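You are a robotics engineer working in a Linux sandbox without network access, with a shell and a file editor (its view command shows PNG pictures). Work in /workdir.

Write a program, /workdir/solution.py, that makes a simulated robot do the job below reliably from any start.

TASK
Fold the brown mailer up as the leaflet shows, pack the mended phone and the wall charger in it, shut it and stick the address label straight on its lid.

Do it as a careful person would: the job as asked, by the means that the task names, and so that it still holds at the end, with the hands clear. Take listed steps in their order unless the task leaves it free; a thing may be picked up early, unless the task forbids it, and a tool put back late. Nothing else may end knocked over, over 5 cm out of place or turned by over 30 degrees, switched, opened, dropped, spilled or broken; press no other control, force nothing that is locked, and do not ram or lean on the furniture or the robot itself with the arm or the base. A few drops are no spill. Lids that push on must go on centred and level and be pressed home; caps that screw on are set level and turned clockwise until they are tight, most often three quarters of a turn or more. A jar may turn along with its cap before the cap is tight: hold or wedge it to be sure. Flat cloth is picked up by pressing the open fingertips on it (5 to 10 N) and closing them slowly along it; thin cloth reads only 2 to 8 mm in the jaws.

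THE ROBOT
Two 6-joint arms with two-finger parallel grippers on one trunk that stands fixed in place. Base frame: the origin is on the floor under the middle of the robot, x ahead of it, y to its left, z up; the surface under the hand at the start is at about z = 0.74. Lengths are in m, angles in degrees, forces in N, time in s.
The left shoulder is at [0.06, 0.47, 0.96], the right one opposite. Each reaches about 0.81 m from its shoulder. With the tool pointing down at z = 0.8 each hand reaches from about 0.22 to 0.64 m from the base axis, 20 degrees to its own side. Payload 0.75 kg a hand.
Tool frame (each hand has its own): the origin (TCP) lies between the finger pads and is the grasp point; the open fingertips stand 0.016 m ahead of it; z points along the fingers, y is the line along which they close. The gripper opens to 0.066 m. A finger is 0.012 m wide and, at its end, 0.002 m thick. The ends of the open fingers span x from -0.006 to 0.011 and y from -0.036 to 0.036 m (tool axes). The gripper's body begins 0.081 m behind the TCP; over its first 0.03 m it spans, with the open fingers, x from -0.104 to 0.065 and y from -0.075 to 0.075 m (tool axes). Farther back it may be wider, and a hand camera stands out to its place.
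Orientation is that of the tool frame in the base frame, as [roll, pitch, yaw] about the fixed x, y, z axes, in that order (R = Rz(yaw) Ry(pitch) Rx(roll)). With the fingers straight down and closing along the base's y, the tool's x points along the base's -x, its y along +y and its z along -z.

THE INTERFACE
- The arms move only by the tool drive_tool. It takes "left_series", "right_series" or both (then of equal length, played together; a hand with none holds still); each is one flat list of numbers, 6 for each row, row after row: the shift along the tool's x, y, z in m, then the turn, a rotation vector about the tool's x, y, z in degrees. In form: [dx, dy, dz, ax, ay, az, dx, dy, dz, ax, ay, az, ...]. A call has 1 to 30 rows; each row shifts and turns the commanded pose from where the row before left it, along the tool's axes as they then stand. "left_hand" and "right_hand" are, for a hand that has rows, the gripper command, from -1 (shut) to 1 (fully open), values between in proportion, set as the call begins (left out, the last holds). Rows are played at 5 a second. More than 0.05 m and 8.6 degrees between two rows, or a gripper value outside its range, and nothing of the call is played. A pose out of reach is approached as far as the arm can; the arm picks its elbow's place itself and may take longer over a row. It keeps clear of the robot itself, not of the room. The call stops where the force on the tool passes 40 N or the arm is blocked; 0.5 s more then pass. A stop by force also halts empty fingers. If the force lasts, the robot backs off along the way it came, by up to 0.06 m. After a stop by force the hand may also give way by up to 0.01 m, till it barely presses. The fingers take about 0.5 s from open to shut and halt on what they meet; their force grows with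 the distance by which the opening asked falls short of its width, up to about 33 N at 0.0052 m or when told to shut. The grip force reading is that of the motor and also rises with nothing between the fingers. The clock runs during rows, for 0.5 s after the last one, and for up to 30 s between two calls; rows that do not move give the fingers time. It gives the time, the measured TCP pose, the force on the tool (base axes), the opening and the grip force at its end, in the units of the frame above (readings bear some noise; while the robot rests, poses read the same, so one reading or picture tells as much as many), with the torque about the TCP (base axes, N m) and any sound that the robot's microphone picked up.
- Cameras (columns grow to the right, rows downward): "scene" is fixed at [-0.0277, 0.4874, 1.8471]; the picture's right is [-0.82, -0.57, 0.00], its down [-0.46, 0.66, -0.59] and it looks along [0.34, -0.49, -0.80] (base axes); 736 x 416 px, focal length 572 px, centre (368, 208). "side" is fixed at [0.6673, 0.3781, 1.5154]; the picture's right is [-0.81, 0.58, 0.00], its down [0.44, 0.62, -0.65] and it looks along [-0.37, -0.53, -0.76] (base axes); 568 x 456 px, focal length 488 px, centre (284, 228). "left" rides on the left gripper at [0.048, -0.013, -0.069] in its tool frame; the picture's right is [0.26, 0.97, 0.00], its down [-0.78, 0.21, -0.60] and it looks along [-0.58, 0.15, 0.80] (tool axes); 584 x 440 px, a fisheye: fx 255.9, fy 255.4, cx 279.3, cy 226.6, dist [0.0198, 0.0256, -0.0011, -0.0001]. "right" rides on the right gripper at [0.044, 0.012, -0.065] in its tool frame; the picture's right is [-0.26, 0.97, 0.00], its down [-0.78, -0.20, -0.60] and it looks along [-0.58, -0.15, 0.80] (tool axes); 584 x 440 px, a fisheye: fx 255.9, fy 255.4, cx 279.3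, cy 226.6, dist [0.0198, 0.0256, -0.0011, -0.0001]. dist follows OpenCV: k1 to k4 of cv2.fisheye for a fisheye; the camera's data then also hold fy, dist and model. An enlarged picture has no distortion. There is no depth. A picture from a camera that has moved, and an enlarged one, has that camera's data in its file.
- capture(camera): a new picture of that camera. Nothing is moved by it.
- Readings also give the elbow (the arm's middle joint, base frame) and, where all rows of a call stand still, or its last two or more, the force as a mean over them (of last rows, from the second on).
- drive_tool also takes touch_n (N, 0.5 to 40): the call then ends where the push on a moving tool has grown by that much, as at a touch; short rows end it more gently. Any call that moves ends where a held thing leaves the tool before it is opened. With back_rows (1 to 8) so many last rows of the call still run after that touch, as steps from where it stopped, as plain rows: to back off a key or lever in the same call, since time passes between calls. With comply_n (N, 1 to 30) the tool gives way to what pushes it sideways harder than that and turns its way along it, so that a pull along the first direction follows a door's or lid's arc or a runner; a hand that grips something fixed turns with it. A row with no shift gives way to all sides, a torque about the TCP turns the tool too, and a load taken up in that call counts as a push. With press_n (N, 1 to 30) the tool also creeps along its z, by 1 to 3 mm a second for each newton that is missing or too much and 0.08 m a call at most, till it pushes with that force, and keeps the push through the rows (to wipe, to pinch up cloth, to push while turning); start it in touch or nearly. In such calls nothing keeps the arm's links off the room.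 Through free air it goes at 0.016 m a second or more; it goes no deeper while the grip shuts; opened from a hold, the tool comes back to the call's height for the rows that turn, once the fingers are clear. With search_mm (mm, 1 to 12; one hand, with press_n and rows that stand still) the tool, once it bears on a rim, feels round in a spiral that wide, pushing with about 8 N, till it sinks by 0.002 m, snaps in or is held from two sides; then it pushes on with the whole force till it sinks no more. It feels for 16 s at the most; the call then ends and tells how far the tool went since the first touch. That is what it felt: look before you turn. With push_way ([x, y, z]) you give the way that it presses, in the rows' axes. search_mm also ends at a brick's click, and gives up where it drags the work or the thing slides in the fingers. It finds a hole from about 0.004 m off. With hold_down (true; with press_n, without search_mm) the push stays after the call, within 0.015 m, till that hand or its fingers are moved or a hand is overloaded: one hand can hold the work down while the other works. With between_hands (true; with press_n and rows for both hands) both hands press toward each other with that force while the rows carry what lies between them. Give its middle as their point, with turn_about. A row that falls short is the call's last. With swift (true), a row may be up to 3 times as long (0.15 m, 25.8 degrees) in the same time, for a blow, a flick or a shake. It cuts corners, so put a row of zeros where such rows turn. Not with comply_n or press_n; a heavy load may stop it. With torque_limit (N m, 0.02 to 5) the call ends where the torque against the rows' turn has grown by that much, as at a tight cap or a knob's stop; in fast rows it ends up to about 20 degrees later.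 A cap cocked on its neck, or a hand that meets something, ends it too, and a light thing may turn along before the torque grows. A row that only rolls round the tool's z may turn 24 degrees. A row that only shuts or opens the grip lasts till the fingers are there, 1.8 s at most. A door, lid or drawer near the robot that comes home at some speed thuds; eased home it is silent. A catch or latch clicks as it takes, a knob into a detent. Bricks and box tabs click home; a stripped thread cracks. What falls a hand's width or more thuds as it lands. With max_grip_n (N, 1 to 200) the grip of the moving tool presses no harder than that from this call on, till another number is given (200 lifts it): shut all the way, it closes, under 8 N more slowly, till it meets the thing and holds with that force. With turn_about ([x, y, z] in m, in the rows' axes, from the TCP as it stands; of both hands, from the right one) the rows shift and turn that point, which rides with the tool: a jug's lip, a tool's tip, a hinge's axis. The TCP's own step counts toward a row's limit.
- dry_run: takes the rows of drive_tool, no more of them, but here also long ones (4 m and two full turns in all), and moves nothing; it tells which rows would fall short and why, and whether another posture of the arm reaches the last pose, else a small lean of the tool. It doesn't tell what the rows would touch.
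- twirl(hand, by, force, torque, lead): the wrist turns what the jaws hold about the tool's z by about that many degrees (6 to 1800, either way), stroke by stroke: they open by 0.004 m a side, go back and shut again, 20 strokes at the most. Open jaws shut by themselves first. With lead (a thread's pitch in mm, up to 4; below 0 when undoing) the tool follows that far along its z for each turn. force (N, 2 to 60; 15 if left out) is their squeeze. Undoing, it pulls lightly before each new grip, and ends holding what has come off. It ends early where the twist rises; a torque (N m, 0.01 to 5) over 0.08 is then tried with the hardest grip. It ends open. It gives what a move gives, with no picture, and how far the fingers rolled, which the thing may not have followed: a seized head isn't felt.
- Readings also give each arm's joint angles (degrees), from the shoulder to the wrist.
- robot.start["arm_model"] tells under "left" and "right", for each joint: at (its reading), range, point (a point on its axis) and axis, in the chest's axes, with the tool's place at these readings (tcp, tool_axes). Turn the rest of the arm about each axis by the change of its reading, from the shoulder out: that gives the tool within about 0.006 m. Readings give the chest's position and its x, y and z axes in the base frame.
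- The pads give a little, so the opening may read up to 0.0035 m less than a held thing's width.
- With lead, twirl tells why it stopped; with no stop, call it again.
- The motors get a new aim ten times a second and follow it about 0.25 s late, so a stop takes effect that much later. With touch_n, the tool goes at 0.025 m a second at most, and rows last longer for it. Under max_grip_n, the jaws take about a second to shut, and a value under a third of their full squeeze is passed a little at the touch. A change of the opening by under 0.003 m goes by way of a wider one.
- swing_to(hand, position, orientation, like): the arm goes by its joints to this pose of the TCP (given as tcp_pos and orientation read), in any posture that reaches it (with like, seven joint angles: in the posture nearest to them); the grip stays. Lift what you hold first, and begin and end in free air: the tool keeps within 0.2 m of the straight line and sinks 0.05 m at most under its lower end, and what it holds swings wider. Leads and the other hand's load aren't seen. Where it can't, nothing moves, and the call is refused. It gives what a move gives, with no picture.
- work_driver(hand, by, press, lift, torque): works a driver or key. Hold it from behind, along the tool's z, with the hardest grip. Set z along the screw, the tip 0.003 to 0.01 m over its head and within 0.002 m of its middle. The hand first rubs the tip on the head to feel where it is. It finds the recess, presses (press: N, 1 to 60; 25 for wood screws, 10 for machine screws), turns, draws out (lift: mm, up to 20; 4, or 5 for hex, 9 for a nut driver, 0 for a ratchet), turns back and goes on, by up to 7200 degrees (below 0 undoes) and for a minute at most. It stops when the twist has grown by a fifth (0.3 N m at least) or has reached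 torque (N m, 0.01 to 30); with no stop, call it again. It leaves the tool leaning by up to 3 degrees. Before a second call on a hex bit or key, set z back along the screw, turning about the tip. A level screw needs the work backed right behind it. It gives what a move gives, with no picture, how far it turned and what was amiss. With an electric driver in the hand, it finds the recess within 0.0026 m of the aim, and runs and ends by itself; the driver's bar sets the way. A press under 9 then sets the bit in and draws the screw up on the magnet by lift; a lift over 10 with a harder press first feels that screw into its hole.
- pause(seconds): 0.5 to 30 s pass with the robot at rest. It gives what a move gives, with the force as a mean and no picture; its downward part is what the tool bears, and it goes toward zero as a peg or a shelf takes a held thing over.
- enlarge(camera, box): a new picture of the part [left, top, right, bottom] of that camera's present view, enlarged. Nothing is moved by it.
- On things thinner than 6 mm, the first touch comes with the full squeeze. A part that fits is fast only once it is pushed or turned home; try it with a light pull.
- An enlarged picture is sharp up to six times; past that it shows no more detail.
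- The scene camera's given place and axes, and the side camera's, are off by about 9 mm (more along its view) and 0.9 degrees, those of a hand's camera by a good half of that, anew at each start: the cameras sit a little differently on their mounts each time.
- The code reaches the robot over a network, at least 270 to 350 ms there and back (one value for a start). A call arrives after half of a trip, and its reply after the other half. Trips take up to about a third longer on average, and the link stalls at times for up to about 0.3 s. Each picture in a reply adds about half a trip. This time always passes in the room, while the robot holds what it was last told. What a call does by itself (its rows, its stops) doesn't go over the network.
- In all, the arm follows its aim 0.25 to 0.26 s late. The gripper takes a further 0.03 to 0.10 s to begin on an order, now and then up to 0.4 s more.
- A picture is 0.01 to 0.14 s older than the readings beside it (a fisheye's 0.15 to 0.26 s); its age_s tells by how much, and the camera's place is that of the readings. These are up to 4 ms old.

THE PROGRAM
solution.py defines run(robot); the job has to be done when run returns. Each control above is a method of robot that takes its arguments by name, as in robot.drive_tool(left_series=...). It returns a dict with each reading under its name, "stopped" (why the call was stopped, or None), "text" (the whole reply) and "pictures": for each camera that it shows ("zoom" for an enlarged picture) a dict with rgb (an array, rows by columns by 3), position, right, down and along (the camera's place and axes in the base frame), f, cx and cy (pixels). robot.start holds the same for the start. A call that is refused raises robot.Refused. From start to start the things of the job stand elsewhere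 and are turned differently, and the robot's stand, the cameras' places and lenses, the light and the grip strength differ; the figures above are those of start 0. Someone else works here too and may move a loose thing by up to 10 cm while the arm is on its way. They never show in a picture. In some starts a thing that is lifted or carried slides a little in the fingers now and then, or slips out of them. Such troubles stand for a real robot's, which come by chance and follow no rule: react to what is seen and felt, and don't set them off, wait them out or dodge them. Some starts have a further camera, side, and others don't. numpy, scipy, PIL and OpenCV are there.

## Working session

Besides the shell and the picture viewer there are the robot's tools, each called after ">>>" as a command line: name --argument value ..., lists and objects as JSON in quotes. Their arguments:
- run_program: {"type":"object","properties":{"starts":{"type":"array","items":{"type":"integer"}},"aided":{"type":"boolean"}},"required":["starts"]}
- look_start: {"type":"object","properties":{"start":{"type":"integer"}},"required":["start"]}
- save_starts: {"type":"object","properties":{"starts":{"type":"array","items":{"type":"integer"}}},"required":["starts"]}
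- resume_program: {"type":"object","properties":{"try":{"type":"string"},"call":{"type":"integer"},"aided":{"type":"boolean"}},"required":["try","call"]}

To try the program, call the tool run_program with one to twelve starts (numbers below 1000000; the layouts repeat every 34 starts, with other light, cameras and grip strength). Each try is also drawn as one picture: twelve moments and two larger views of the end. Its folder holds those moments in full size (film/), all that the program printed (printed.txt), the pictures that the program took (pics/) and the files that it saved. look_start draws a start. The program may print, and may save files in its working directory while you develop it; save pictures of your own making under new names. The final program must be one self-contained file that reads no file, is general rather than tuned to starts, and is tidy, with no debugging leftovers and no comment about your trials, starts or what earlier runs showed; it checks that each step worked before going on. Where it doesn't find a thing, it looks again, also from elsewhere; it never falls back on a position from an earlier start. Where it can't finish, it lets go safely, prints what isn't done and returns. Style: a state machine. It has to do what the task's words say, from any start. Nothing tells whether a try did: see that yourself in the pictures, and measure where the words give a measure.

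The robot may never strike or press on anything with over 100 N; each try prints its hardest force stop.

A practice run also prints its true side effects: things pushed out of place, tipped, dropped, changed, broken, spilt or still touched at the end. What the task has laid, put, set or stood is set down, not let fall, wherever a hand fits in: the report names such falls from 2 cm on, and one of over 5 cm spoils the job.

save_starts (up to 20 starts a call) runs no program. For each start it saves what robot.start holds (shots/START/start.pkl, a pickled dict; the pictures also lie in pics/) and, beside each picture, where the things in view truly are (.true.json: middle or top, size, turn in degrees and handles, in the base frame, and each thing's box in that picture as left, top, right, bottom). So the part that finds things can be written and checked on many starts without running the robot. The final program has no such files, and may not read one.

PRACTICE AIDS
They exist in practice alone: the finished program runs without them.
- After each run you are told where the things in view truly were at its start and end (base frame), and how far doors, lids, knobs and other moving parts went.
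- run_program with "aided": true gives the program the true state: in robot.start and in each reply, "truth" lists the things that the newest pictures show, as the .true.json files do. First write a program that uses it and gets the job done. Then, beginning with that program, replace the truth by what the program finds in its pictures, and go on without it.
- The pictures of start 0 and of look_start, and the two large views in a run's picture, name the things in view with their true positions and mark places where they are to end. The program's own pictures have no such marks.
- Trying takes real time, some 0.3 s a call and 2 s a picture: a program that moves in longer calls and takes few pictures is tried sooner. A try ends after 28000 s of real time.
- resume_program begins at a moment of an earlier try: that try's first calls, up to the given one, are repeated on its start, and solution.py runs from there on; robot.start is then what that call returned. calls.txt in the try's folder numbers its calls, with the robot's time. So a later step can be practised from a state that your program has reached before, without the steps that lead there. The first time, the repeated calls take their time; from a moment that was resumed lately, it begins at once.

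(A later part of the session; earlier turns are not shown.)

```bash
cd /workdir; cat src/base.py src/motion.py
```

```text
import copy
from collections import Counter, namedtuple
from contextlib import suppress

import cv2
import numpy as np
from scipy import ndimage
from scipy.optimize import least_squares
from scipy.spatial import cKDTree
from scipy.spatial.transform import Rotation

SIDES = ('left', 'right')
BOTH = SIDES[::-1]
OTHER = {'left': 'right', 'right': 'left'}
SIGN = {'left': -1, 'right': 1}
TABLE = 0.74
UP = np.array([0., 0., 1.])


class Trouble(Exception):
    """A step did not work out."""


class Slipped(Trouble):
    """What a hand held has left it."""


    """Things have been rearranged, so the step has to begin anew."""


# ---------------------------------------------------------------- geometry

def unit(v):
    v = np.asarray(v, float)
    return v / np.linalg.norm(v)


def pose(p=(0, 0, 0), R=np.eye(3)):
    T = np.eye(4)
    T[:3, :3], T[:3, 3] = R, p
    return T


def inv(T):
    return pose(-T[:3, :3].T @ T[:3, 3], T[:3, :3].T)


def on_table(x, y, yaw, z=0.):
    return pose([x, y, TABLE + z], rot([0, 0, np.radians(yaw)]))


def where(T):
    """x, y and yaw of a pose on the table."""
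    return np.array([T[0, 3], T[1, 3], np.degrees(np.arctan2(T[1, 0], T[0, 0]))])


def apply(T, X):
    return np.asarray(X, float) @ T[:3, :3].T + T[:3, 3]


def skew(a):
    return np.array([[0, -a[2], a[1]], [a[2], 0, -a[0]], [-a[1], a[0], 0]])


def rot(v):
    angle = np.linalg.norm(v)
    if angle < 1e-12:
        return np.eye(3)
    K = skew(np.asarray(v) / angle)
    return np.eye(3) + np.sin(angle) * K + (1 - np.cos(angle)) * K @ K


def rotv(R):
    w = np.array([R[2, 1] - R[1, 2], R[0, 2] - R[2, 0], R[1, 0] - R[0, 1]]) / 2
    sin, cos = np.linalg.norm(w), (np.trace(R) - 1) / 2
    if cos < -0.9:
        return Rotation.from_matrix(R).as_rotvec()
    return w if sin < 1e-9 else w * np.arctan2(sin, cos) / sin


def nudge(x):
    """The pose for a small shift and turn."""
    return pose(x[:3], rot(x[3:]))


def deviation(A, B):
    D = inv(A) @ B
    return np.r_[D[:3, 3], rotv(D[:3, :3])]


def axes(z, y):
    """The rotation with this z axis whose y axis is nearest to y."""
    z = unit(z)
    y = unit(np.asarray(y, float) - z * np.dot(y, z))
    return np.column_stack([np.cross(y, z), y, z])


def squared_up(M):
    u, _, v = np.linalg.svd(M)
    return u @ v


def between(A, B, f):
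    turn = rotv(A[:3, :3].T @ B[:3, :3])
    return pose(A[:3, 3] + f * (B[:3, 3] - A[:3, 3]), A[:3, :3] @ rot(f * turn))


def apart(A, B):
    """Distance in metres and angle in degrees between two poses."""
    return np.linalg.norm(A[:3, 3] - B[:3, 3]), np.degrees(np.linalg.norm(rotv(A[:3, :3].T @ B[:3, :3])))


def raised(T, mm):
    return pose([0, 0, mm / 1000]) @ T


def backed(T, mm):
    return T @ pose([0, 0, -mm / 1000])


def grid(*lines):
    return np.stack(np.meshgrid(*lines, indexing='ij'), -1).reshape(-1, len(lines))


def sind(a):
    return np.sin(np.radians(a))


def cosd(a):
    return np.cos(np.radians(a))


# ---------------------------------------------------------------- arms

JOINTS = [0, 1, 3, 4, 5, 6]                             # the third reading is no real joint
TIP = pose([0.003, 0, 0.016])                           # between the fingertips, from the TCP
OPEN = 0.066
GIVE = 1 / np.array([48., 265., 227., 11., 40., 10.])   # radians per N m of outer load
SAG = np.radians([0, .2, .19, 1.2, .5, 2])              # radians per N m of the arm's weight
LAG = np.radians([.27, .1, .15, .14, .17, .3])          # by friction
LOAD_LAG = np.radians([0, .115, .125, 0, 0, 0])         # by friction, per N m


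class Chain:
    """Kinematics of one arm, from its joints to the point between its fingertips."""

    def __init__(self, model, chest):
        self.q0 = np.radians(model['at'])[JOINTS]
        self.limits = np.radians(model['range'])[JOINTS]
        self.points = np.array(model['point'])[JOINTS] + chest
        self.axes = np.array([unit(model['axis'][j]) for j in JOINTS])
        self.end = pose(np.array(model['tcp']) + chest, squared_up(np.array(model['tool_axes']).T)) @ TIP
        self.K = np.array([skew(a) for a in self.axes])
        self.K2 = self.K @ self.K

    def forward(self, q):
        """Pose, Jacobian and the places of the joints."""
        d = (q - self.q0)[:, None, None]
        turns = np.eye(3) + np.sin(d) * self.K + (1 - np.cos(d)) * self.K2
        R, t, A, P = np.eye(3), np.zeros(3), np.zeros((6, 3)), np.zeros((6, 3))
        for i in range(6):
            A[i], P[i] = R @ self.axes[i], R @ self.points[i] + t
            R = R @ turns[i]
            t = P[i] - R @ self.points[i]
        T = pose(t, R) @ self.end
        return T, np.vstack([np.cross(A, T[:3, 3] - P).T, A.T]), P

    def inverse(self, T, q):
        """Joints near q for a pose, and by how much they miss it."""
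        for _ in range(40):
            F, J, _ = self.forward(q)
            e = np.r_[T[:3, 3] - F[:3, 3], rotv(T[:3, :3] @ F[:3, :3].T)]
            if np.abs(e).max() < 2e-5:
                break
            d = np.linalg.solve(J.T @ J + 1e-5 * np.eye(6), J.T @ e)
            q = np.clip(q + d / max(1, np.abs(d).max() / 0.3), *self.limits.T)
        return q, np.linalg.norm(e[:3]) + 0.1 * np.linalg.norm(e[3:])

    def postures(self, T):
        """Joints for many poses at once, with the elbow up and the wrist bent the usual way; NaN out of reach."""
        shoulder, elbow, wrist = self.points[[1, 2, 4]]
        upper, fore = np.linalg.norm(elbow - shoulder), np.linalg.norm(wrist - elbow)
        reach = np.vstack([wrist, (T @ inv(self.end) @ [*wrist, 1])[:, :3]]) - shoulder
        r = np.linalg.norm(reach, axis=1)
        opposite = lambda a, b, c: np.arccos(np.clip((a * a + b * b - c * c) / (2 * a * b), -1, 1))
        swing = np.arctan2(reach[:, 1], reach[:, 0]) * self.axes[0, 2]
        d = np.column_stack([swing, -np.arcsin(reach[:, 2] / r) - opposite(upper, r, fore), -opposite(upper, fore, r)])
        d = d[1:] - d[0]
        arm = Rotation.from_rotvec(d[:, :1] * self.axes[0]) * Rotation.from_rotvec((d[:, 1:2] + d[:, 2:]) * self.axes[1])
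        frame = axes(np.cross(self.axes[3], self.axes[4]), self.axes[4])
        straight = rot(-self.q0[4] * self.axes[4])
        hand = frame.T @ arm.inv().as_matrix() @ T[:, :3, :3] @ (straight @ self.end[:3, :3]).T @ frame
        roll, spin = np.arctan2(hand[:, 1, 0], -hand[:, 2, 0]), np.arctan2(hand[:, 0, 1], hand[:, 0, 2])
        spin = spin * np.sign(straight @ self.axes[5] @ self.axes[3])
        q = self.q0 + np.column_stack([d, roll, np.arccos(np.clip(hand[:, 0, 0], -1, 1)) - self.q0[4], spin])
        q = (q + np.pi) % (2 * np.pi) - np.pi
        return np.where(r[1:, None] < upper + fore, q, np.nan)

    def weight(self, q):
        """Rough torque of the arm's own weight on each joint."""
        T, J, P = self.forward(q)
        masses = ((0.8, (P[1] + P[2]) / 2, 1), (0.7, (P[2] + P[4]) / 2, 2), (0.6, apply(T, [-0.02, 0, -0.125]), 5))
        return sum(np.einsum('ij,ij->i', J[3:].T, np.cross(p - P, -9.81 * m * UP)) * (np.arange(6) <= last)
                   for m, p, last in masses)


class Arm:
    """One arm: where it truly is, and what to command so that its soft, sticky joints get somewhere."""

    def __init__(self, side, start):
        self.side = side
        self.chain = Chain(start['arm_model'][side], np.array(start['chest position']))
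        self.offset, self.base = np.zeros(6), np.eye(4)
        self.way, self.trim, self.force = np.zeros(6), np.zeros(6), np.zeros(3)
        self.command, self.grip, self.load = None, OPEN, None
        self.read(start)
        self.aim = self.q

    def read(self, reply):
        R = Rotation.from_euler('xyz', reply[self.side + '_orientation'], degrees=True).as_matrix()
        self.measured = pose(reply[self.side + '_tcp_pos'], R)
        T = self.measured @ TIP
        q = np.radians(reply[self.side + '_joint angles'])[JOINTS]
        F, J, _ = self.chain.forward(q)
        weight = np.repeat([10., 1.], 3)
        e, J = np.r_[T[:3, 3] - F[:3, 3], rotv(R @ F[:3, :3].T)] * weight, J * weight[:, None]
        self.q = q + np.linalg.solve(J.T @ J + np.eye(6), J.T @ e)
        self.gap = reply[self.side + '_finger_gap']
        self.squeeze = reply[self.side + '_finger_force']

    def true(self, q):
        return self.base @ self.chain.forward(q + self.offset)[0]

    @property
    def T(self):
        return self.true(self.q)

    @property
    def goal(self):
        return self.true(self.aim)

    def balls(self):
        """Balls that cover the arm and its hand: centres and radii."""
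        _, shoulder, elbow, _, wrist, _ = self.chain.forward(self.q + self.offset)[2]
        links = np.vstack([np.linspace(a, b, 12) for a, b in ((shoulder - 0.1 * UP, shoulder), (shoulder, elbow), (elbow, wrist))])
        hand = hand_points(self.T, self.gap)
        radii = np.r_[np.repeat([0.085, 0.058, 0.042], 12), np.tile(0.008 - 0.18 * FINGER_POINTS[:, 2], 2), np.full(len(PALM_POINTS), 0.015)]
        return np.column_stack([np.vstack([links, hand]), radii])

    def solve(self, T, near=None):
        q, miss = self.chain.inverse(inv(self.base) @ T, (self.aim if near is None else near) + self.offset)
        q = q - self.offset
        inside = np.all(np.abs(q - self.chain.limits.mean(1)) < np.ptp(self.chain.limits, axis=1) / 2 - 0.05)
        return q if miss < 5e-4 and inside else None

    def posture(self, T):
        """Joints for a pose, with the wrist bent the usual way; None if there are none."""
        q = self.chain.postures((inv(self.base) @ T)[None])[0] - self.offset
        return self.solve(T, q) if q[4] > 0.12 else None

    def ease(self, T):
        """For many poses, how many degrees the joints stay from their limits and from a straight elbow or wrist."""
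        q = self.chain.postures(inv(self.base) @ T) - self.offset
        low, high = self.chain.limits.T
        spare = np.column_stack([q - low, high - q, (q[:, 2] - 0.3) / 2, q[:, 4] - 0.1, (2.85 - np.abs(q[:, 3])) / 2,
                                 (high[5] - np.abs(q[:, 5])) / 2.5])
        return np.nan_to_num(np.degrees(spare.min(1)), nan=-90)

    def along(self, path):
        aims = [self.aim]
        for T in path:
            aims.append(self.solve(T, aims[-1]))
            if aims[-1] is None:
                raise Trouble(f'the {self.side} hand cannot reach {np.round(T[:3, 3], 3)}')
        return aims[1:]

    def drive(self, q, force):
        """Joint command under which the arm comes to rest at q while it pushes with a force."""
        weight, load = self.chain.weight(q), -self.chain.forward(q)[1][:3].T @ force
        return q - SAG * weight - GIVE * load + self.way * (LAG + LOAD_LAG * np.abs(weight)) + self.trim


class Hands:
    """Moves both arms through true poses of their fingertips."""

    def __init__(self, robot):
        self.robot = robot
        self.arm = {side: Arm(side, robot.start) for side in SIDES}
        self.clicks = 0

    def take(self, reply):
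        if 'left_tcp_pos' in reply:
            for arm in self.arm.values():
                arm.read(reply)
        self.clicks += any('sound' in key and 'click' in str(value) for key, value in reply.items())
        return reply

    def swing(self, side, q):
        """Go by the joints; this also makes the robot's commanded pose known."""
        arm = self.arm[side]
        arm.way, arm.trim, arm.force = np.zeros(6), np.zeros(6), np.zeros(3)
        command = arm.drive(q, arm.force)
        T = arm.chain.forward(command)[0] @ inv(TIP)
        self.take(self.robot.swing_to(
            hand=side, position=T[:3, 3].tolist(), like=np.insert(np.degrees(command), 2, 0).tolist(),
            orientation=Rotation.from_matrix(T[:3, :3]).as_euler('xyz', degrees=True).tolist()))
        arm.command, arm.aim = T, q

    def go(self, ways, step=0.03, turn=7., grip=None, force=None, **options):
        """Lead hands together, each through its poses; step and turn are the most per row."""
        ways = {s: w if isinstance(w, list) else [w] for s, w in ways.items()}
        for side in list(grip or ()) + list(force or ()):
            ways.setdefault(side, [self.arm[side].goal])
        legs = max(len(w) for w in ways.values())
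        ways = {s: [self.arm[s].goal] + w + w[-1:] * (legs - len(w)) for s, w in ways.items()}
        paths = {s: [] for s in ways}
        for i in range(legs):
            n = max(np.divide(apart(w[i], w[i + 1]), (step, turn)).max() for w in ways.values())
            n = max(1, int(np.ceil(n - 1e-6)))
            for s, w in ways.items():
                paths[s] += [between(w[i], w[i + 1], (k + 1) / n) for k in range(n)]
        return self.lead({s: self.arm[s].along(path) for s, path in paths.items()}, grip, force, **options)

    def lead(self, aims, grip=None, force=None, free=False, wait=0, sliding=False, **options):
        """Lead the hands through joint angles; a new force to push with comes on by degrees."""
        commands = {s: [] for s in aims}
        for s, path in aims.items():
            arm = self.arm[s]
            push = np.array((force or {}).get(s, arm.force), float)
            before = arm.q if free else arm.aim
            arm.trim = arm.trim * (not free)
            for k, q in enumerate(path):
                arm.way = np.clip(arm.way + (q - before) / np.radians(0.06), -1, 1)
                driven, before = arm.drive(q, arm.force + (push - arm.force) * (k + 1) / len(path)), q
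                commands[s].append(arm.chain.forward(driven)[0] @ inv(TIP))
            arm.aim, arm.force = path[-1], push
        for s, gap in (grip or {}).items():
            if abs(gap - self.arm[s].grip) > 0.003:     # a smaller change would open the fingers on the way
                self.arm[s].grip = gap
                options[s + '_hand'] = float(np.clip(2 * gap / OPEN - 1, -1, 1))
            options.setdefault('max_grip_n', 200)
        ends = {s: (self.arm[s].aim, self.arm[s].force) for s in aims}
        for _ in range(4):
            try:
                return self.play(commands, wait, options)
            except Slipped:
                if not sliding:
                    raise
                commands = {s: c[-1:] for s, c in commands.items()}
                for s in aims:
                    self.arm[s].aim, self.arm[s].force = ends[s]

    def play(self, commands, wait, options):
        rows = {s: [] for s in commands}
        for targets in zip(*commands.values()):
            starts = [self.arm[s].command for s in commands]
            n = int(max(np.divide(apart(A, B), (0.0495, 8.5)).max() for A, B in zip(starts, targets))) + 1
            for s, A, B in zip(commands, starts, targets):
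                for k in range(n):
                    D = inv(between(A, B, k / n)) @ between(A, B, (k + 1) / n)
                    rows[s] += D[:3, 3].tolist() + np.degrees(rotv(D[:3, :3])).tolist()
                self.arm[s].command = B
        rows = {s: r + [0.] * 6 * wait for s, r in rows.items()}
        for i in range(0, max(map(len, rows.values())), 180):
            self.drive({s: r[i:i + 180] for s, r in rows.items()}, options)

    def drive(self, rows, options):
        reply = self.take(self.robot.drive_tool(**{s + '_series': r for s, r in rows.items()}, **options))
        why = reply['stopped'] or next((f'{k}: {v}' for k, v in reply.items() if 'out of reach' in k), None)
        if why:
            holding = {s: (arm.aim, arm.force) for s, arm in self.arm.items() if s not in rows and f'{s} hand' not in why and arm.force.any()}
            for side, arm in self.arm.items():      # a stop resets the commanded poses of both hands
                self.swing(side, arm.q)
            for side, (aim, force) in holding.items():
                self.lead({side: [aim]}, force={side: force}, sliding=True)
            raise (Slipped if 'left the tool' in why else Trouble)(why)

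    def close(self, side, gap, most=200, wait=2):
        """Set a hand's opening while it stands still."""
        self.arm[side].grip, self.arm[side].load = gap, None
        try:
            self.drive({side: [0.] * 6 * wait}, {side + '_hand': 2 * gap / OPEN - 1, 'max_grip_n': most})
        except Slipped:
            pass
        return self.arm[side].gap

    def error(self, side):
        return self.arm[side].goal[:3, 3] - self.arm[side].T[:3, 3]

    def settle(self, *sides, within=0.001, tries=3):
        """Correct what is left between the hands and their goals."""
        trims = {s: self.arm[s].trim for s in sides}
        for _ in range(tries):
            off = [s for s in sides if np.linalg.norm(self.error(s)) > within]
            if not off:
                break
            for s in off:
                arm = self.arm[s]
                if np.linalg.norm(self.error(s)) > 0.015:
                    raise Trouble(f'something is in the way of the {s} hand')
                miss = arm.aim - arm.q
                miss = miss * (np.abs(miss) > np.radians(0.03))
                same = miss * arm.way > 0
                arm.trim = arm.trim + np.where(same, 0.9, 0.3) * miss
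                arm.way = np.where(miss == 0, arm.way / 2, np.clip(arm.way * same + miss / np.radians(0.12), -1, 1))
            self.go({s: self.arm[s].goal for s in off})
        for s in sides:
            if np.linalg.norm(self.error(s)) > 0.005:       # it leans on something
                self.arm[s].trim = trims[s]
```

```bash
cd /workdir; cat src/shape.py src/card.py src/room.py src/bench.py
```

```text
# ---------------------------------------------------------------- the gripper's shape

def block(x, y, back):
    return [(-1, 0, 0, -x[0]), (1, 0, 0, x[1]), (0, -1, 0, -y[0]), (0, 1, 0, y[1]), (0, 0, 1, -back[0]), (0, 0, -1, back[1])]


def solid(planes):
    planes = np.array(planes, float)
    return planes / np.linalg.norm(planes[:, :3], axis=1)[:, None] * [1, 1, 1, 0.001]


FINGER = solid(block((-23, 30), (0, 27), (0, 87)) + [(0, 1, .47, 2), (1, 0, .35, 5), (-1, 0, .35, 5)])
PALM_BLOCKS = [((-23, 30), (-77, 77), (87, 110)), ((-116, -68), (-24, 24), (107, 150)), ((33, 60), (-35, 35), (82, 110)),
               ((-70, 36), (-36, 36), (110, 240))]
PALM = [solid(block(*b)) for b in PALM_BLOCKS]


def lattice(*spans, step):
    """Points on the faces of a block."""
    X = grid(*[np.linspace(a, b, int(np.ceil((b - a) / step)) + 1) for a, b in spans])
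    return X[((X == X.min(0)) | (X == X.max(0))).any(1)]


STAND_FRONT, STAND_TOP = 0.18, 0.862     # the robot keeps its hands ahead of the one or above the other
STAND_BALLS = grid([0.11, 0.145], np.arange(-0.6, 0.6, 0.025), [0.828], [0.03])
PALM_POINTS = np.vstack([lattice(*b, step=20) for b in PALM_BLOCKS]) * [.001, .001, -.001]
FINGER_POINTS = np.array([(x * min(5 + .35 * d, 26), y * min(2 + .47 * d, 27), -d)
                          for d in (4, 16, 28, 40, 52, 64, 76) for x in (-1, 1) for y in (0, 1)]) / 1000
FINGERTIPS = np.array([[0, 0.035, 0], [0, -0.035, 0]])


def hand_points(T, gap):
    finger = FINGER_POINTS + [0, gap / 2, 0]
    return apply(T, np.vstack([finger, finger * [1, -1, 1], PALM_POINTS]))


def hand_distance(T, gap, X, fingers=True):
    """Roughly how far each point is from a gripper at pose T."""
    L = apply(inv(T), X)
    parts = [(L, part) for part in PALM]
    if fingers:
        parts.append((np.column_stack([L[:, 0], np.abs(L[:, 1]) - gap / 2, L[:, 2]]), FINGER))
    return np.min([(Y @ part[:, :3].T - part[:, 3]).max(1) for Y, part in parts], axis=0)

# ---------------------------------------------------------------- the mailer
# Its frame lies under the middle of its floor: u to the right, v to the back, z up.

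CARD = 0.0026
WALLS = {'back': 1, 'front': -1}
HEEL = np.array([0, 0.0515, 0])
Panel = namedtuple('Panel', 'parent pivot axis outline')


def panel(parent, pivot, axis, outline):
    outline = np.array(outline) / 1000
    if cv2.contourArea(np.float32(outline), True) < 0:
        outline = outline[::-1]
    return Panel(parent, np.array([*np.divide(pivot, 1000), CARD / 2]), np.array([*axis, 0.]), outline)


def cut_blank():
    """The panels as they lie flat (mm), each with the crease that joins it to its parent."""
    whole = lambda half: half + [(-u, v) for u, v in half[::-1]]
    panels = {
        'floor': panel(None, (0, 0), (1, 0), whole([(88.3, -51.5), (88.3, 51.5)])),
        'front': panel('floor', (0, -51.5), (-1, 0), whole(
            [(0.01, -100.3), (5.1, -101.7), (8.8, -105.4), (10.2, -110.4), (85, -110.4), (85, -51.5)])),
        'back': panel('floor', (0, 51.5), (1, 0), whole([(85, 51.5), (85, 110.6)])),
        'lid': panel('back', (0, 110.6), (1, 0), whole([(77, 110.6), (77, 210.2)])),
        'tuck': panel('lid', (0, 210.2), (1, 0), whole(
            [(72.1, 210.2), (72.1, 240.7), (70.5, 249), (65.7, 256.3), (58.5, 261), (50, 262.7)]))}
    ear = [(85, 107.8), (107.7, 106.7), (131.5, 92.7), (131.5, 59.2), (127.3, 55), (85, 54.5)]
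    flaps = (
        ('outer', 'floor', 88.3, [(88.3, -51.5), (93, -52.8), (147.3, -52.8), (147.3, 52.8), (93, 52.8), (88.3, 51.5)]),
        ('top', '{} outer', 147.3, [(147.3, -48.6), (154.1, -48.6), (154.1, 48.6), (147.3, 48.6)]),
        ('inner', '{} top', 154.1, [(154.1, -48.6), (209.6, -45.5), (209.6, -9.1), (212.6, -7), (212.6, 7), (209.6, 9.1),
                                    (209.6, 45.5), (154.1, 48.6)]),
        ('front ear', 'front', 85, [(u, -v) for u, v in ear]),
        ('back ear', 'back', 85, ear),
        ('wing', 'lid', 77, [(77, 203.3), (126.3, 186.2), (126.3, 155), (115, 136.7), (101.5, 122.7), (91.5, 117), (77, 113.7)]))
    for side, sign in SIGN.items():
        for name, parent, crease, outline in flaps:
            panels[f'{side} {name}'] = panel(parent.format(side), (sign * crease, 0), (0, -sign), [(sign * u, v) for u, v in outline])
    return panels


PANELS = cut_blank()
NAMES = list(PANELS)
CREASES = NAMES[1:]
SLOTS = [np.array([(s * 78.8, -10.9), (s * 78.8, 10.9), (s * 83.4, 10.9), (s * 83.4, -10.9)][::s]) / 1000 for s in (-1, 1)]


def carries(crease, name):
    return name is not None and (name == crease or carries(crease, PANELS[name].parent))


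def panel_poses(folds):
    """Where each panel is, in the mailer's frame, when the creases are folded by these angles.

    The floor's angle is that by which it is tipped up about the back crease."""
    R = rot([-np.radians(folds.get('floor', 0.)), 0, 0])
    poses = {'floor': pose(HEEL - R @ HEEL, R)}
    for name in CREASES:
        p = PANELS[name]
        R = rot(p.axis * np.radians(folds.get(name, 0.)))
        poses[name] = poses[p.parent] @ pose(p.pivot - R @ p.pivot, R)
    return poses


def along_outline(outline, step):
    """Points along a polygon, and the outward direction at each."""
    points, outward = [], []
    for a, b in zip(outline, np.roll(outline, -1, 0)):
        n = int(round(np.linalg.norm(b - a) / step))
        points += [a + (b - a) * (k + 0.5) / n for k in range(n)]
        outward += [unit(b - a)[::-1] * [1, -1]] * n
    return np.array(points), np.array(outward)


def rim_samples():
    """Points round all panels: the panel, the place, the outward direction and the crease (0 at a cut edge)."""
    rows = []
    for k, (name, own) in enumerate(PANELS.items()):
        joins = [c for c in CREASES if name in (c, PANELS[c].parent)]
        for outline in [own.outline] + SLOTS * (name == 'floor'):
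            for xy, out in zip(*along_outline(outline, 0.005)):
                on = [c for c in joins if abs((xy - PANELS[c].pivot[:2]) @ PANELS[c].axis[1::-1]) < 1e-4]
                rows.append([k, *xy, 0, *out, 0, NAMES.index(on[0]) if on else 0])
    rows = np.array(rows)
    return rows[:, 0].astype(int), rows[:, 1:4], rows[:, 4:7], rows[:, 7].astype(int)


RIM_PANEL, RIM, RIM_OUT, RIM_CREASE = rim_samples()
BOUNDS = np.array([((p.outline.max(0) + p.outline.min(0)) / 2, np.ptp(p.outline, axis=0) / 2) for p in PANELS.values()])
CARRIES = np.array([[carries(c, name) for c in NAMES] for name in NAMES])
OUTLINES = {name: np.insert(along_outline(p.outline, 0.005)[0], 2, CARD / 2, 1) for name, p in PANELS.items()}


def inside(outline, xy):
    a, b, x, y = outline.T, np.roll(outline, -1, 0).T, xy[:, :1], xy[:, 1:2]
    return (((a[1] > y) != (b[1] > y)) & (x < a[0] + (y - a[1]) * (b[0] - a[0]) / (b[1] - a[1] + 1e-12))).sum(1) % 2 == 1


def panel_fill(name):
    outline = PANELS[name].outline
    xy = grid(*[np.arange(a + 0.006, b, 0.012) for a, b in zip(outline.min(0), outline.max(0))])
    xy = np.vstack([xy[inside(outline, xy)], RIM[RIM_PANEL == NAMES.index(name), :2][::2]])
    return np.column_stack([xy, np.full(len(xy), CARD / 2)])


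FILL = {name: panel_fill(name) for name in NAMES}


def card_points(box, folds):
    return np.vstack([apply(box @ T, FILL[name]) for name, T in panel_poses(folds).items()])


def edges_in_view(folds, eye):
    """The edges that an eye sees: points, outward directions, directions along them, panels, and the points of the outline."""
    frames = np.array(list(panel_poses(folds).values()))
    eyes = np.einsum('kji,kj->ki', frames[:, :3, :3], eye - frames[:, :3, 3])
    faces = CARD * (eyes[:, 2] > CARD / 2)
    R = frames[RIM_PANEL, :3, :3]
    X = np.einsum('nij,nj->ni', R, RIM + faces[RIM_PANEL, None] * UP) + frames[RIM_PANEL, :3, 3]
    far = np.linalg.norm(eye - X, axis=1)
    bent = np.array([True] + [abs(folds.get(c, 0)) > 45 for c in CREASES])
    seen = ((np.abs(eyes[RIM_PANEL, 2]) > 0.12 * far) | (RIM_CREASE == 0)) & bent[RIM_CREASE]
    L = X @ frames[:, :3, :3] - np.einsum('kj,kji->ki', frames[:, :3, 3], frames[:, :3, :3])[:, None]
    t = (faces[:, None] - L[..., 2]) / (eyes[:, 2:] - L[..., 2] + 1e-12)
    hits = L[..., :2] + t[..., None] * (eyes[:, None, :2] - L[..., :2])
    near = (t * far > 0.001) & (t < 1) & (np.abs(hits - BOUNDS[:, None, 0]) < BOUNDS[:, None, 1]).all(2)
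    for k in np.flatnonzero(near.any(1)):
        behind = np.flatnonzero(seen & near[k] & (RIM_PANEL != k))
        seen[behind[inside(PANELS[NAMES[k]].outline, hits[k, behind])]] = False
    out = np.einsum('nij,nj->ni', R[seen], RIM_OUT[seen])
    X, normal, panels = X[seen], R[seen, :, 2], RIM_PANEL[seen]
    thickness = (CARD - 2 * faces[panels]) * (np.sum(out * (eye - X), 1) > 0) * (RIM_CREASE[seen] == 0)
    return X, out, np.cross(out, normal), panels, X + thickness[:, None] * normal

# ---------------------------------------------------------------- the room on the table

SIZES = {'phone': np.array([0.112, 0.049, 0.016]), 'charger': np.array([0.086, 0.035, 0.018]),
         'label': np.array([0.052, 0.074, 0.075]), 'feeder': np.array([0.12, 0.118, 0.075])}
CELL = 0.004
MAP_X, MAP_Y, MAP_Z = np.arange(0.06, 0.9, CELL), np.arange(-0.64, 0.64, CELL), np.arange(CELL / 2, 0.32, CELL)


def signed_distance(solid):
    outer, inner = (cv2.distanceTransform(np.uint8(cells), cv2.DIST_L2, cv2.DIST_MASK_PRECISE) for cells in (~solid, solid))
    return (outer - inner + solid - np.float32(0.5)).clip(-12, 12) * np.float32(CELL)


def distance_field(heights):
    """How far each place over the map is from what stands there, up to a few centimetres."""
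    level = np.dstack([signed_distance(heights > z) for z in MAP_Z])
    field = level.copy()
    for k in range(1, 12):
        np.minimum(field[..., k:], np.hypot(level[..., :-k].clip(0), np.float32((k - 0.5) * CELL)), out=field[..., k:])
    return field


def within(T, distance):
    """The map's cells round a pose."""
    return np.hypot(MAP_X[:, None] - T[0, 3], MAP_Y - T[1, 3]) < distance


def look_up(field, X):
    first = MAP_X[0], MAP_Y[0], TABLE + MAP_Z[0]
    return field[tuple(np.int16(np.rint((X[..., i] - float(first[i])) / CELL)).clip(0, n - 1) for i, n in enumerate(field.shape))]


def block_distance(T, size, X):
    """How far points are from a block that stands on the table at pose T."""
    d = np.abs(apply(inv(T), X) - size * UP / 2) - size / 2
    return np.linalg.norm(d.clip(0), axis=-1) + d.max(-1).clip(max=0)


def open_cells(table, heights):
    """The table without what is both tall and broad."""
    return table & ~ndimage.binary_opening(heights > 0.07, iterations=7)


class Room:
    """The table's outline, the heights of what stands on it for good, and the loose things."""

    def __init__(self, table, heights, things):
        self.table, self.things = signed_distance(~table), {}
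        for name, T in things.items():
            self.note(name, T)
        cells = grid(MAP_X, MAP_Y, [TABLE])
        loose = np.min([block_distance(T, SIZES[name], cells) for name, T in self.things.items()], axis=0) < 0.018
        heights = ndimage.grey_opening(np.where(loose.reshape(table.shape), 0, heights), 2)
        self.field, self.open = distance_field(heights), open_cells(table, heights)

    def note(self, name, T):
        """Keep the place of a loose thing; the feeder stands under its label."""
        T = self.things[name] = on_table(*where(T))
        if name == 'label':
            self.things['feeder'] = T @ pose([0, 0.045, 0])
        return T

    def around(self, name, distance):
        """The cells near a loose thing's last place at which it may be now."""
        return within(self.things[name], distance) & (self.open | (name == 'label'))

    def support(self, X):
        """How far points are from the table's edge, on its inner side."""
        return look_up(self.table, X)

    def clearance(self, X, but=()):
        d = look_up(self.field, X)
        for name, T in self.things.items():
            if name not in but:
                near = (np.abs(X[..., 0] - T[0, 3]) < 0.12) & (np.abs(X[..., 1] - T[1, 3]) < 0.12)
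                d[near] = np.minimum(d[near], block_distance(T, SIZES[name], X[near]))
        return d


def carried(frames, X):
    """The points X as each of many frames carries them."""
    return np.float32(X) @ np.float32(frames[:, :3, :3]).transpose(0, 2, 1) + np.float32(frames[:, None, :3, 3])


def frames_at(places):
    frames = np.tile(pose([0, 0, TABLE]), (len(places), 1, 1))
    frames[:, :2, 3], frames[:, :3, :3] = places[:, :2], Rotation.from_euler('z', places[:, 2:], degrees=True).as_matrix()
    return frames

# ---------------------------------------------------------------- moving about the bench

class Bench(Hands):
    """Both hands, with what is known of the mailer and of the things round it."""

    def __init__(self, robot):
        super().__init__(robot)
        self.box, self.folds, self.room, self.holder = on_table(0.3, 0, -90), dict.fromkeys(NAMES, 0.), None, None

    def obstacles(self, side):
        other = self.arm[OTHER[side]]
        return np.vstack([hand_points(other.T, other.gap), card_points(self.box, self.folds)])

    def spare(self, T, gap, X, load):
        """The least distance of a hand and its load from the points X, the table, the robot's stand and the things about."""
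        P = hand_points(T, gap)
        near = X[np.abs(X - apply(T, [0, 0, -0.08])).max(1) < 0.2]
        distances = [P[:, 2] - TABLE, np.maximum(P[:, 0] - STAND_FRONT, P[:, 2] - STAND_TOP), hand_distance(T, gap, near)]
        if self.room:
            distances.append(self.room.clearance(P))
        if load:
            distances.append(block_distance(T @ load[0], load[1], near))
        return np.concatenate(distances).min()

    def parking(self, side, like=None, beside=None):
        """A pose beside the mailer, and beside the place it is to go to, from which the hand's camera sees it."""
        y = -SIGN[side] * max(-SIGN[side] * T[1, 3] for T in (self.box, self.box if beside is None else beside))
        T = on_table(0.3, np.clip(y, -0.12, 0.06), -90) @ hand(side, [220, 70, 200], (40, 12), -95)
        T[:3, 3] += np.clip(-SIGN[side] * (y - T[1, 3]) + 0.22, 0, 0.1) * np.array([0, -SIGN[side], 0.7])
        return T if like is None else pose(T[:3, 3], axes(T[:3, 2], like[:3, 1]))

    def routes(self, side, A, B):
        """Poses to go by from A to B: first plain ones, then ever more roundabout ones."""
        over = lambda T, h: raised(T, max(0, h - (T[2, 3] - TABLE) * 1000))
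        yield []
        for h in (60, 110, 160):
            yield [over(A, h), over(B, h)]
        for h, back in grid([0, 110, 160], [0, 50]):
            yield [over(backed(A, back), h), self.parking(side, A), self.parking(side, B), over(backed(B, back), h)]
        chance = np.random.default_rng(0)
        for k in range(150):
            out, into = (raised(backed(T, chance.uniform(0, 90)), chance.uniform(0, 30 + k)) for T in (A, B))
            middle = between(out, into, chance.uniform())
            middle[:3, 3] += chance.uniform([-0.12, -0.12, 0], [0.08, 0.12, 0.14])
            yield [out, middle, into]

    def travel(self, side, T, gap=None):
        """Take a hand to a pose by a way that is clear, and set its opening."""
        arm = self.arm[side]
        gap = arm.grip if gap is None else gap
        A, goal = arm.goal, arm.posture(T)
        if goal is None:
            raise Trouble(f'the {side} hand cannot reach {np.round(T[:3, 3], 3)}')
        X = self.obstacles(side)
        spare = lambda P: self.spare(P, max(gap, arm.gap), X, arm.load)
        ends = [(spare(E), E) for E in (A, T)]
        best, most = None, -0.012
        for k, route in enumerate(self.routes(side, A, T)):
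            stops = [arm.aim] + [arm.posture(P) for P in route] + [goal]
            if any(q is None for q in stops):
                continue
            path, least = [], 1
            for a, b in zip(stops, stops[1:]):
                n = max(np.abs(b - a).max() / 0.13, apart(arm.true(a), arm.true(b))[0] / 0.03)
                path += list(np.linspace(a, b, int(np.ceil(n)) + 1)[1:])
            for P in map(arm.true, path):
                least = min(least, spare(P) - min(0.02, *(e + 0.15 * apart(P, E)[0] for e, E in ends)))
                if least < most:
                    break
            else:
                best, most = path or [goal], least
            if most > -0.001 - 1e-4 * k:
                break
        if k > 9: print('route',k,round(most*1000))  #dev
        if best is None:
            raise Trouble(f'the {side} hand finds no clear way to {np.round(T[:3, 3], 3)}')
        self.lead({side: best}, {side: gap}, {side: np.zeros(3)}, free=True, wait=1)

    def park(self, *sides, beside=None):
        for side in sides:
            T = self.parking(side, beside=beside)
            if np.divide(apart(self.arm[side].goal, T), (0.03, 5)).max() > 1:
                self.travel(side, T)

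    def work(self, side, poses, push=None, gap=None, **options):
        """Lead a hand through poses in the mailer's frame; push is a force in that frame, mirrored for the left hand."""
        force = None if push is None else {side: self.box[:3, :3] @ np.multiply(push, [SIGN[side], 1, 1])}
        self.go({side: [self.box @ T for T in poses]}, force=force, grip=None if gap is None else {side: gap}, **options)

    def bear_down(self, force, *sides):
        self.go({}, force={s: -force * UP for s in sides}, wait=1)

    def relax(self, *sides):
        """Stop pushing, so that the hands stay where they are."""
        for s in sides:
            self.arm[s].trim = np.zeros(6)
        self.lead({s: [self.arm[s].q] for s in sides}, force={s: np.zeros(3) for s in sides})

    def lift_off(self, *sides):
        self.relax(*sides)
        self.go({s: [raised(self.arm[s].goal, h) for h in (5, 25)] for s in sides}, step=0.012)

    def back_off(self, side, height=0.09):
        """Draw a hand back along its fingers till their tips are at this height."""
        arm = self.arm[side]
        T = arm.goal
        far = np.clip((TABLE + height - T[2, 3]) / -T[2, 2] * 1000, 20, 110)
        ends = [raised(backed(T, f * far), (f - 1) * far * T[2, 2]) for f in (1, 0.6, 0.3, 0)]
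        self.go({side: next((end for end in ends if arm.solve(end) is not None and arm.ease(end[None])[0] > 0), raised(T, 25))}, sliding=True)
```

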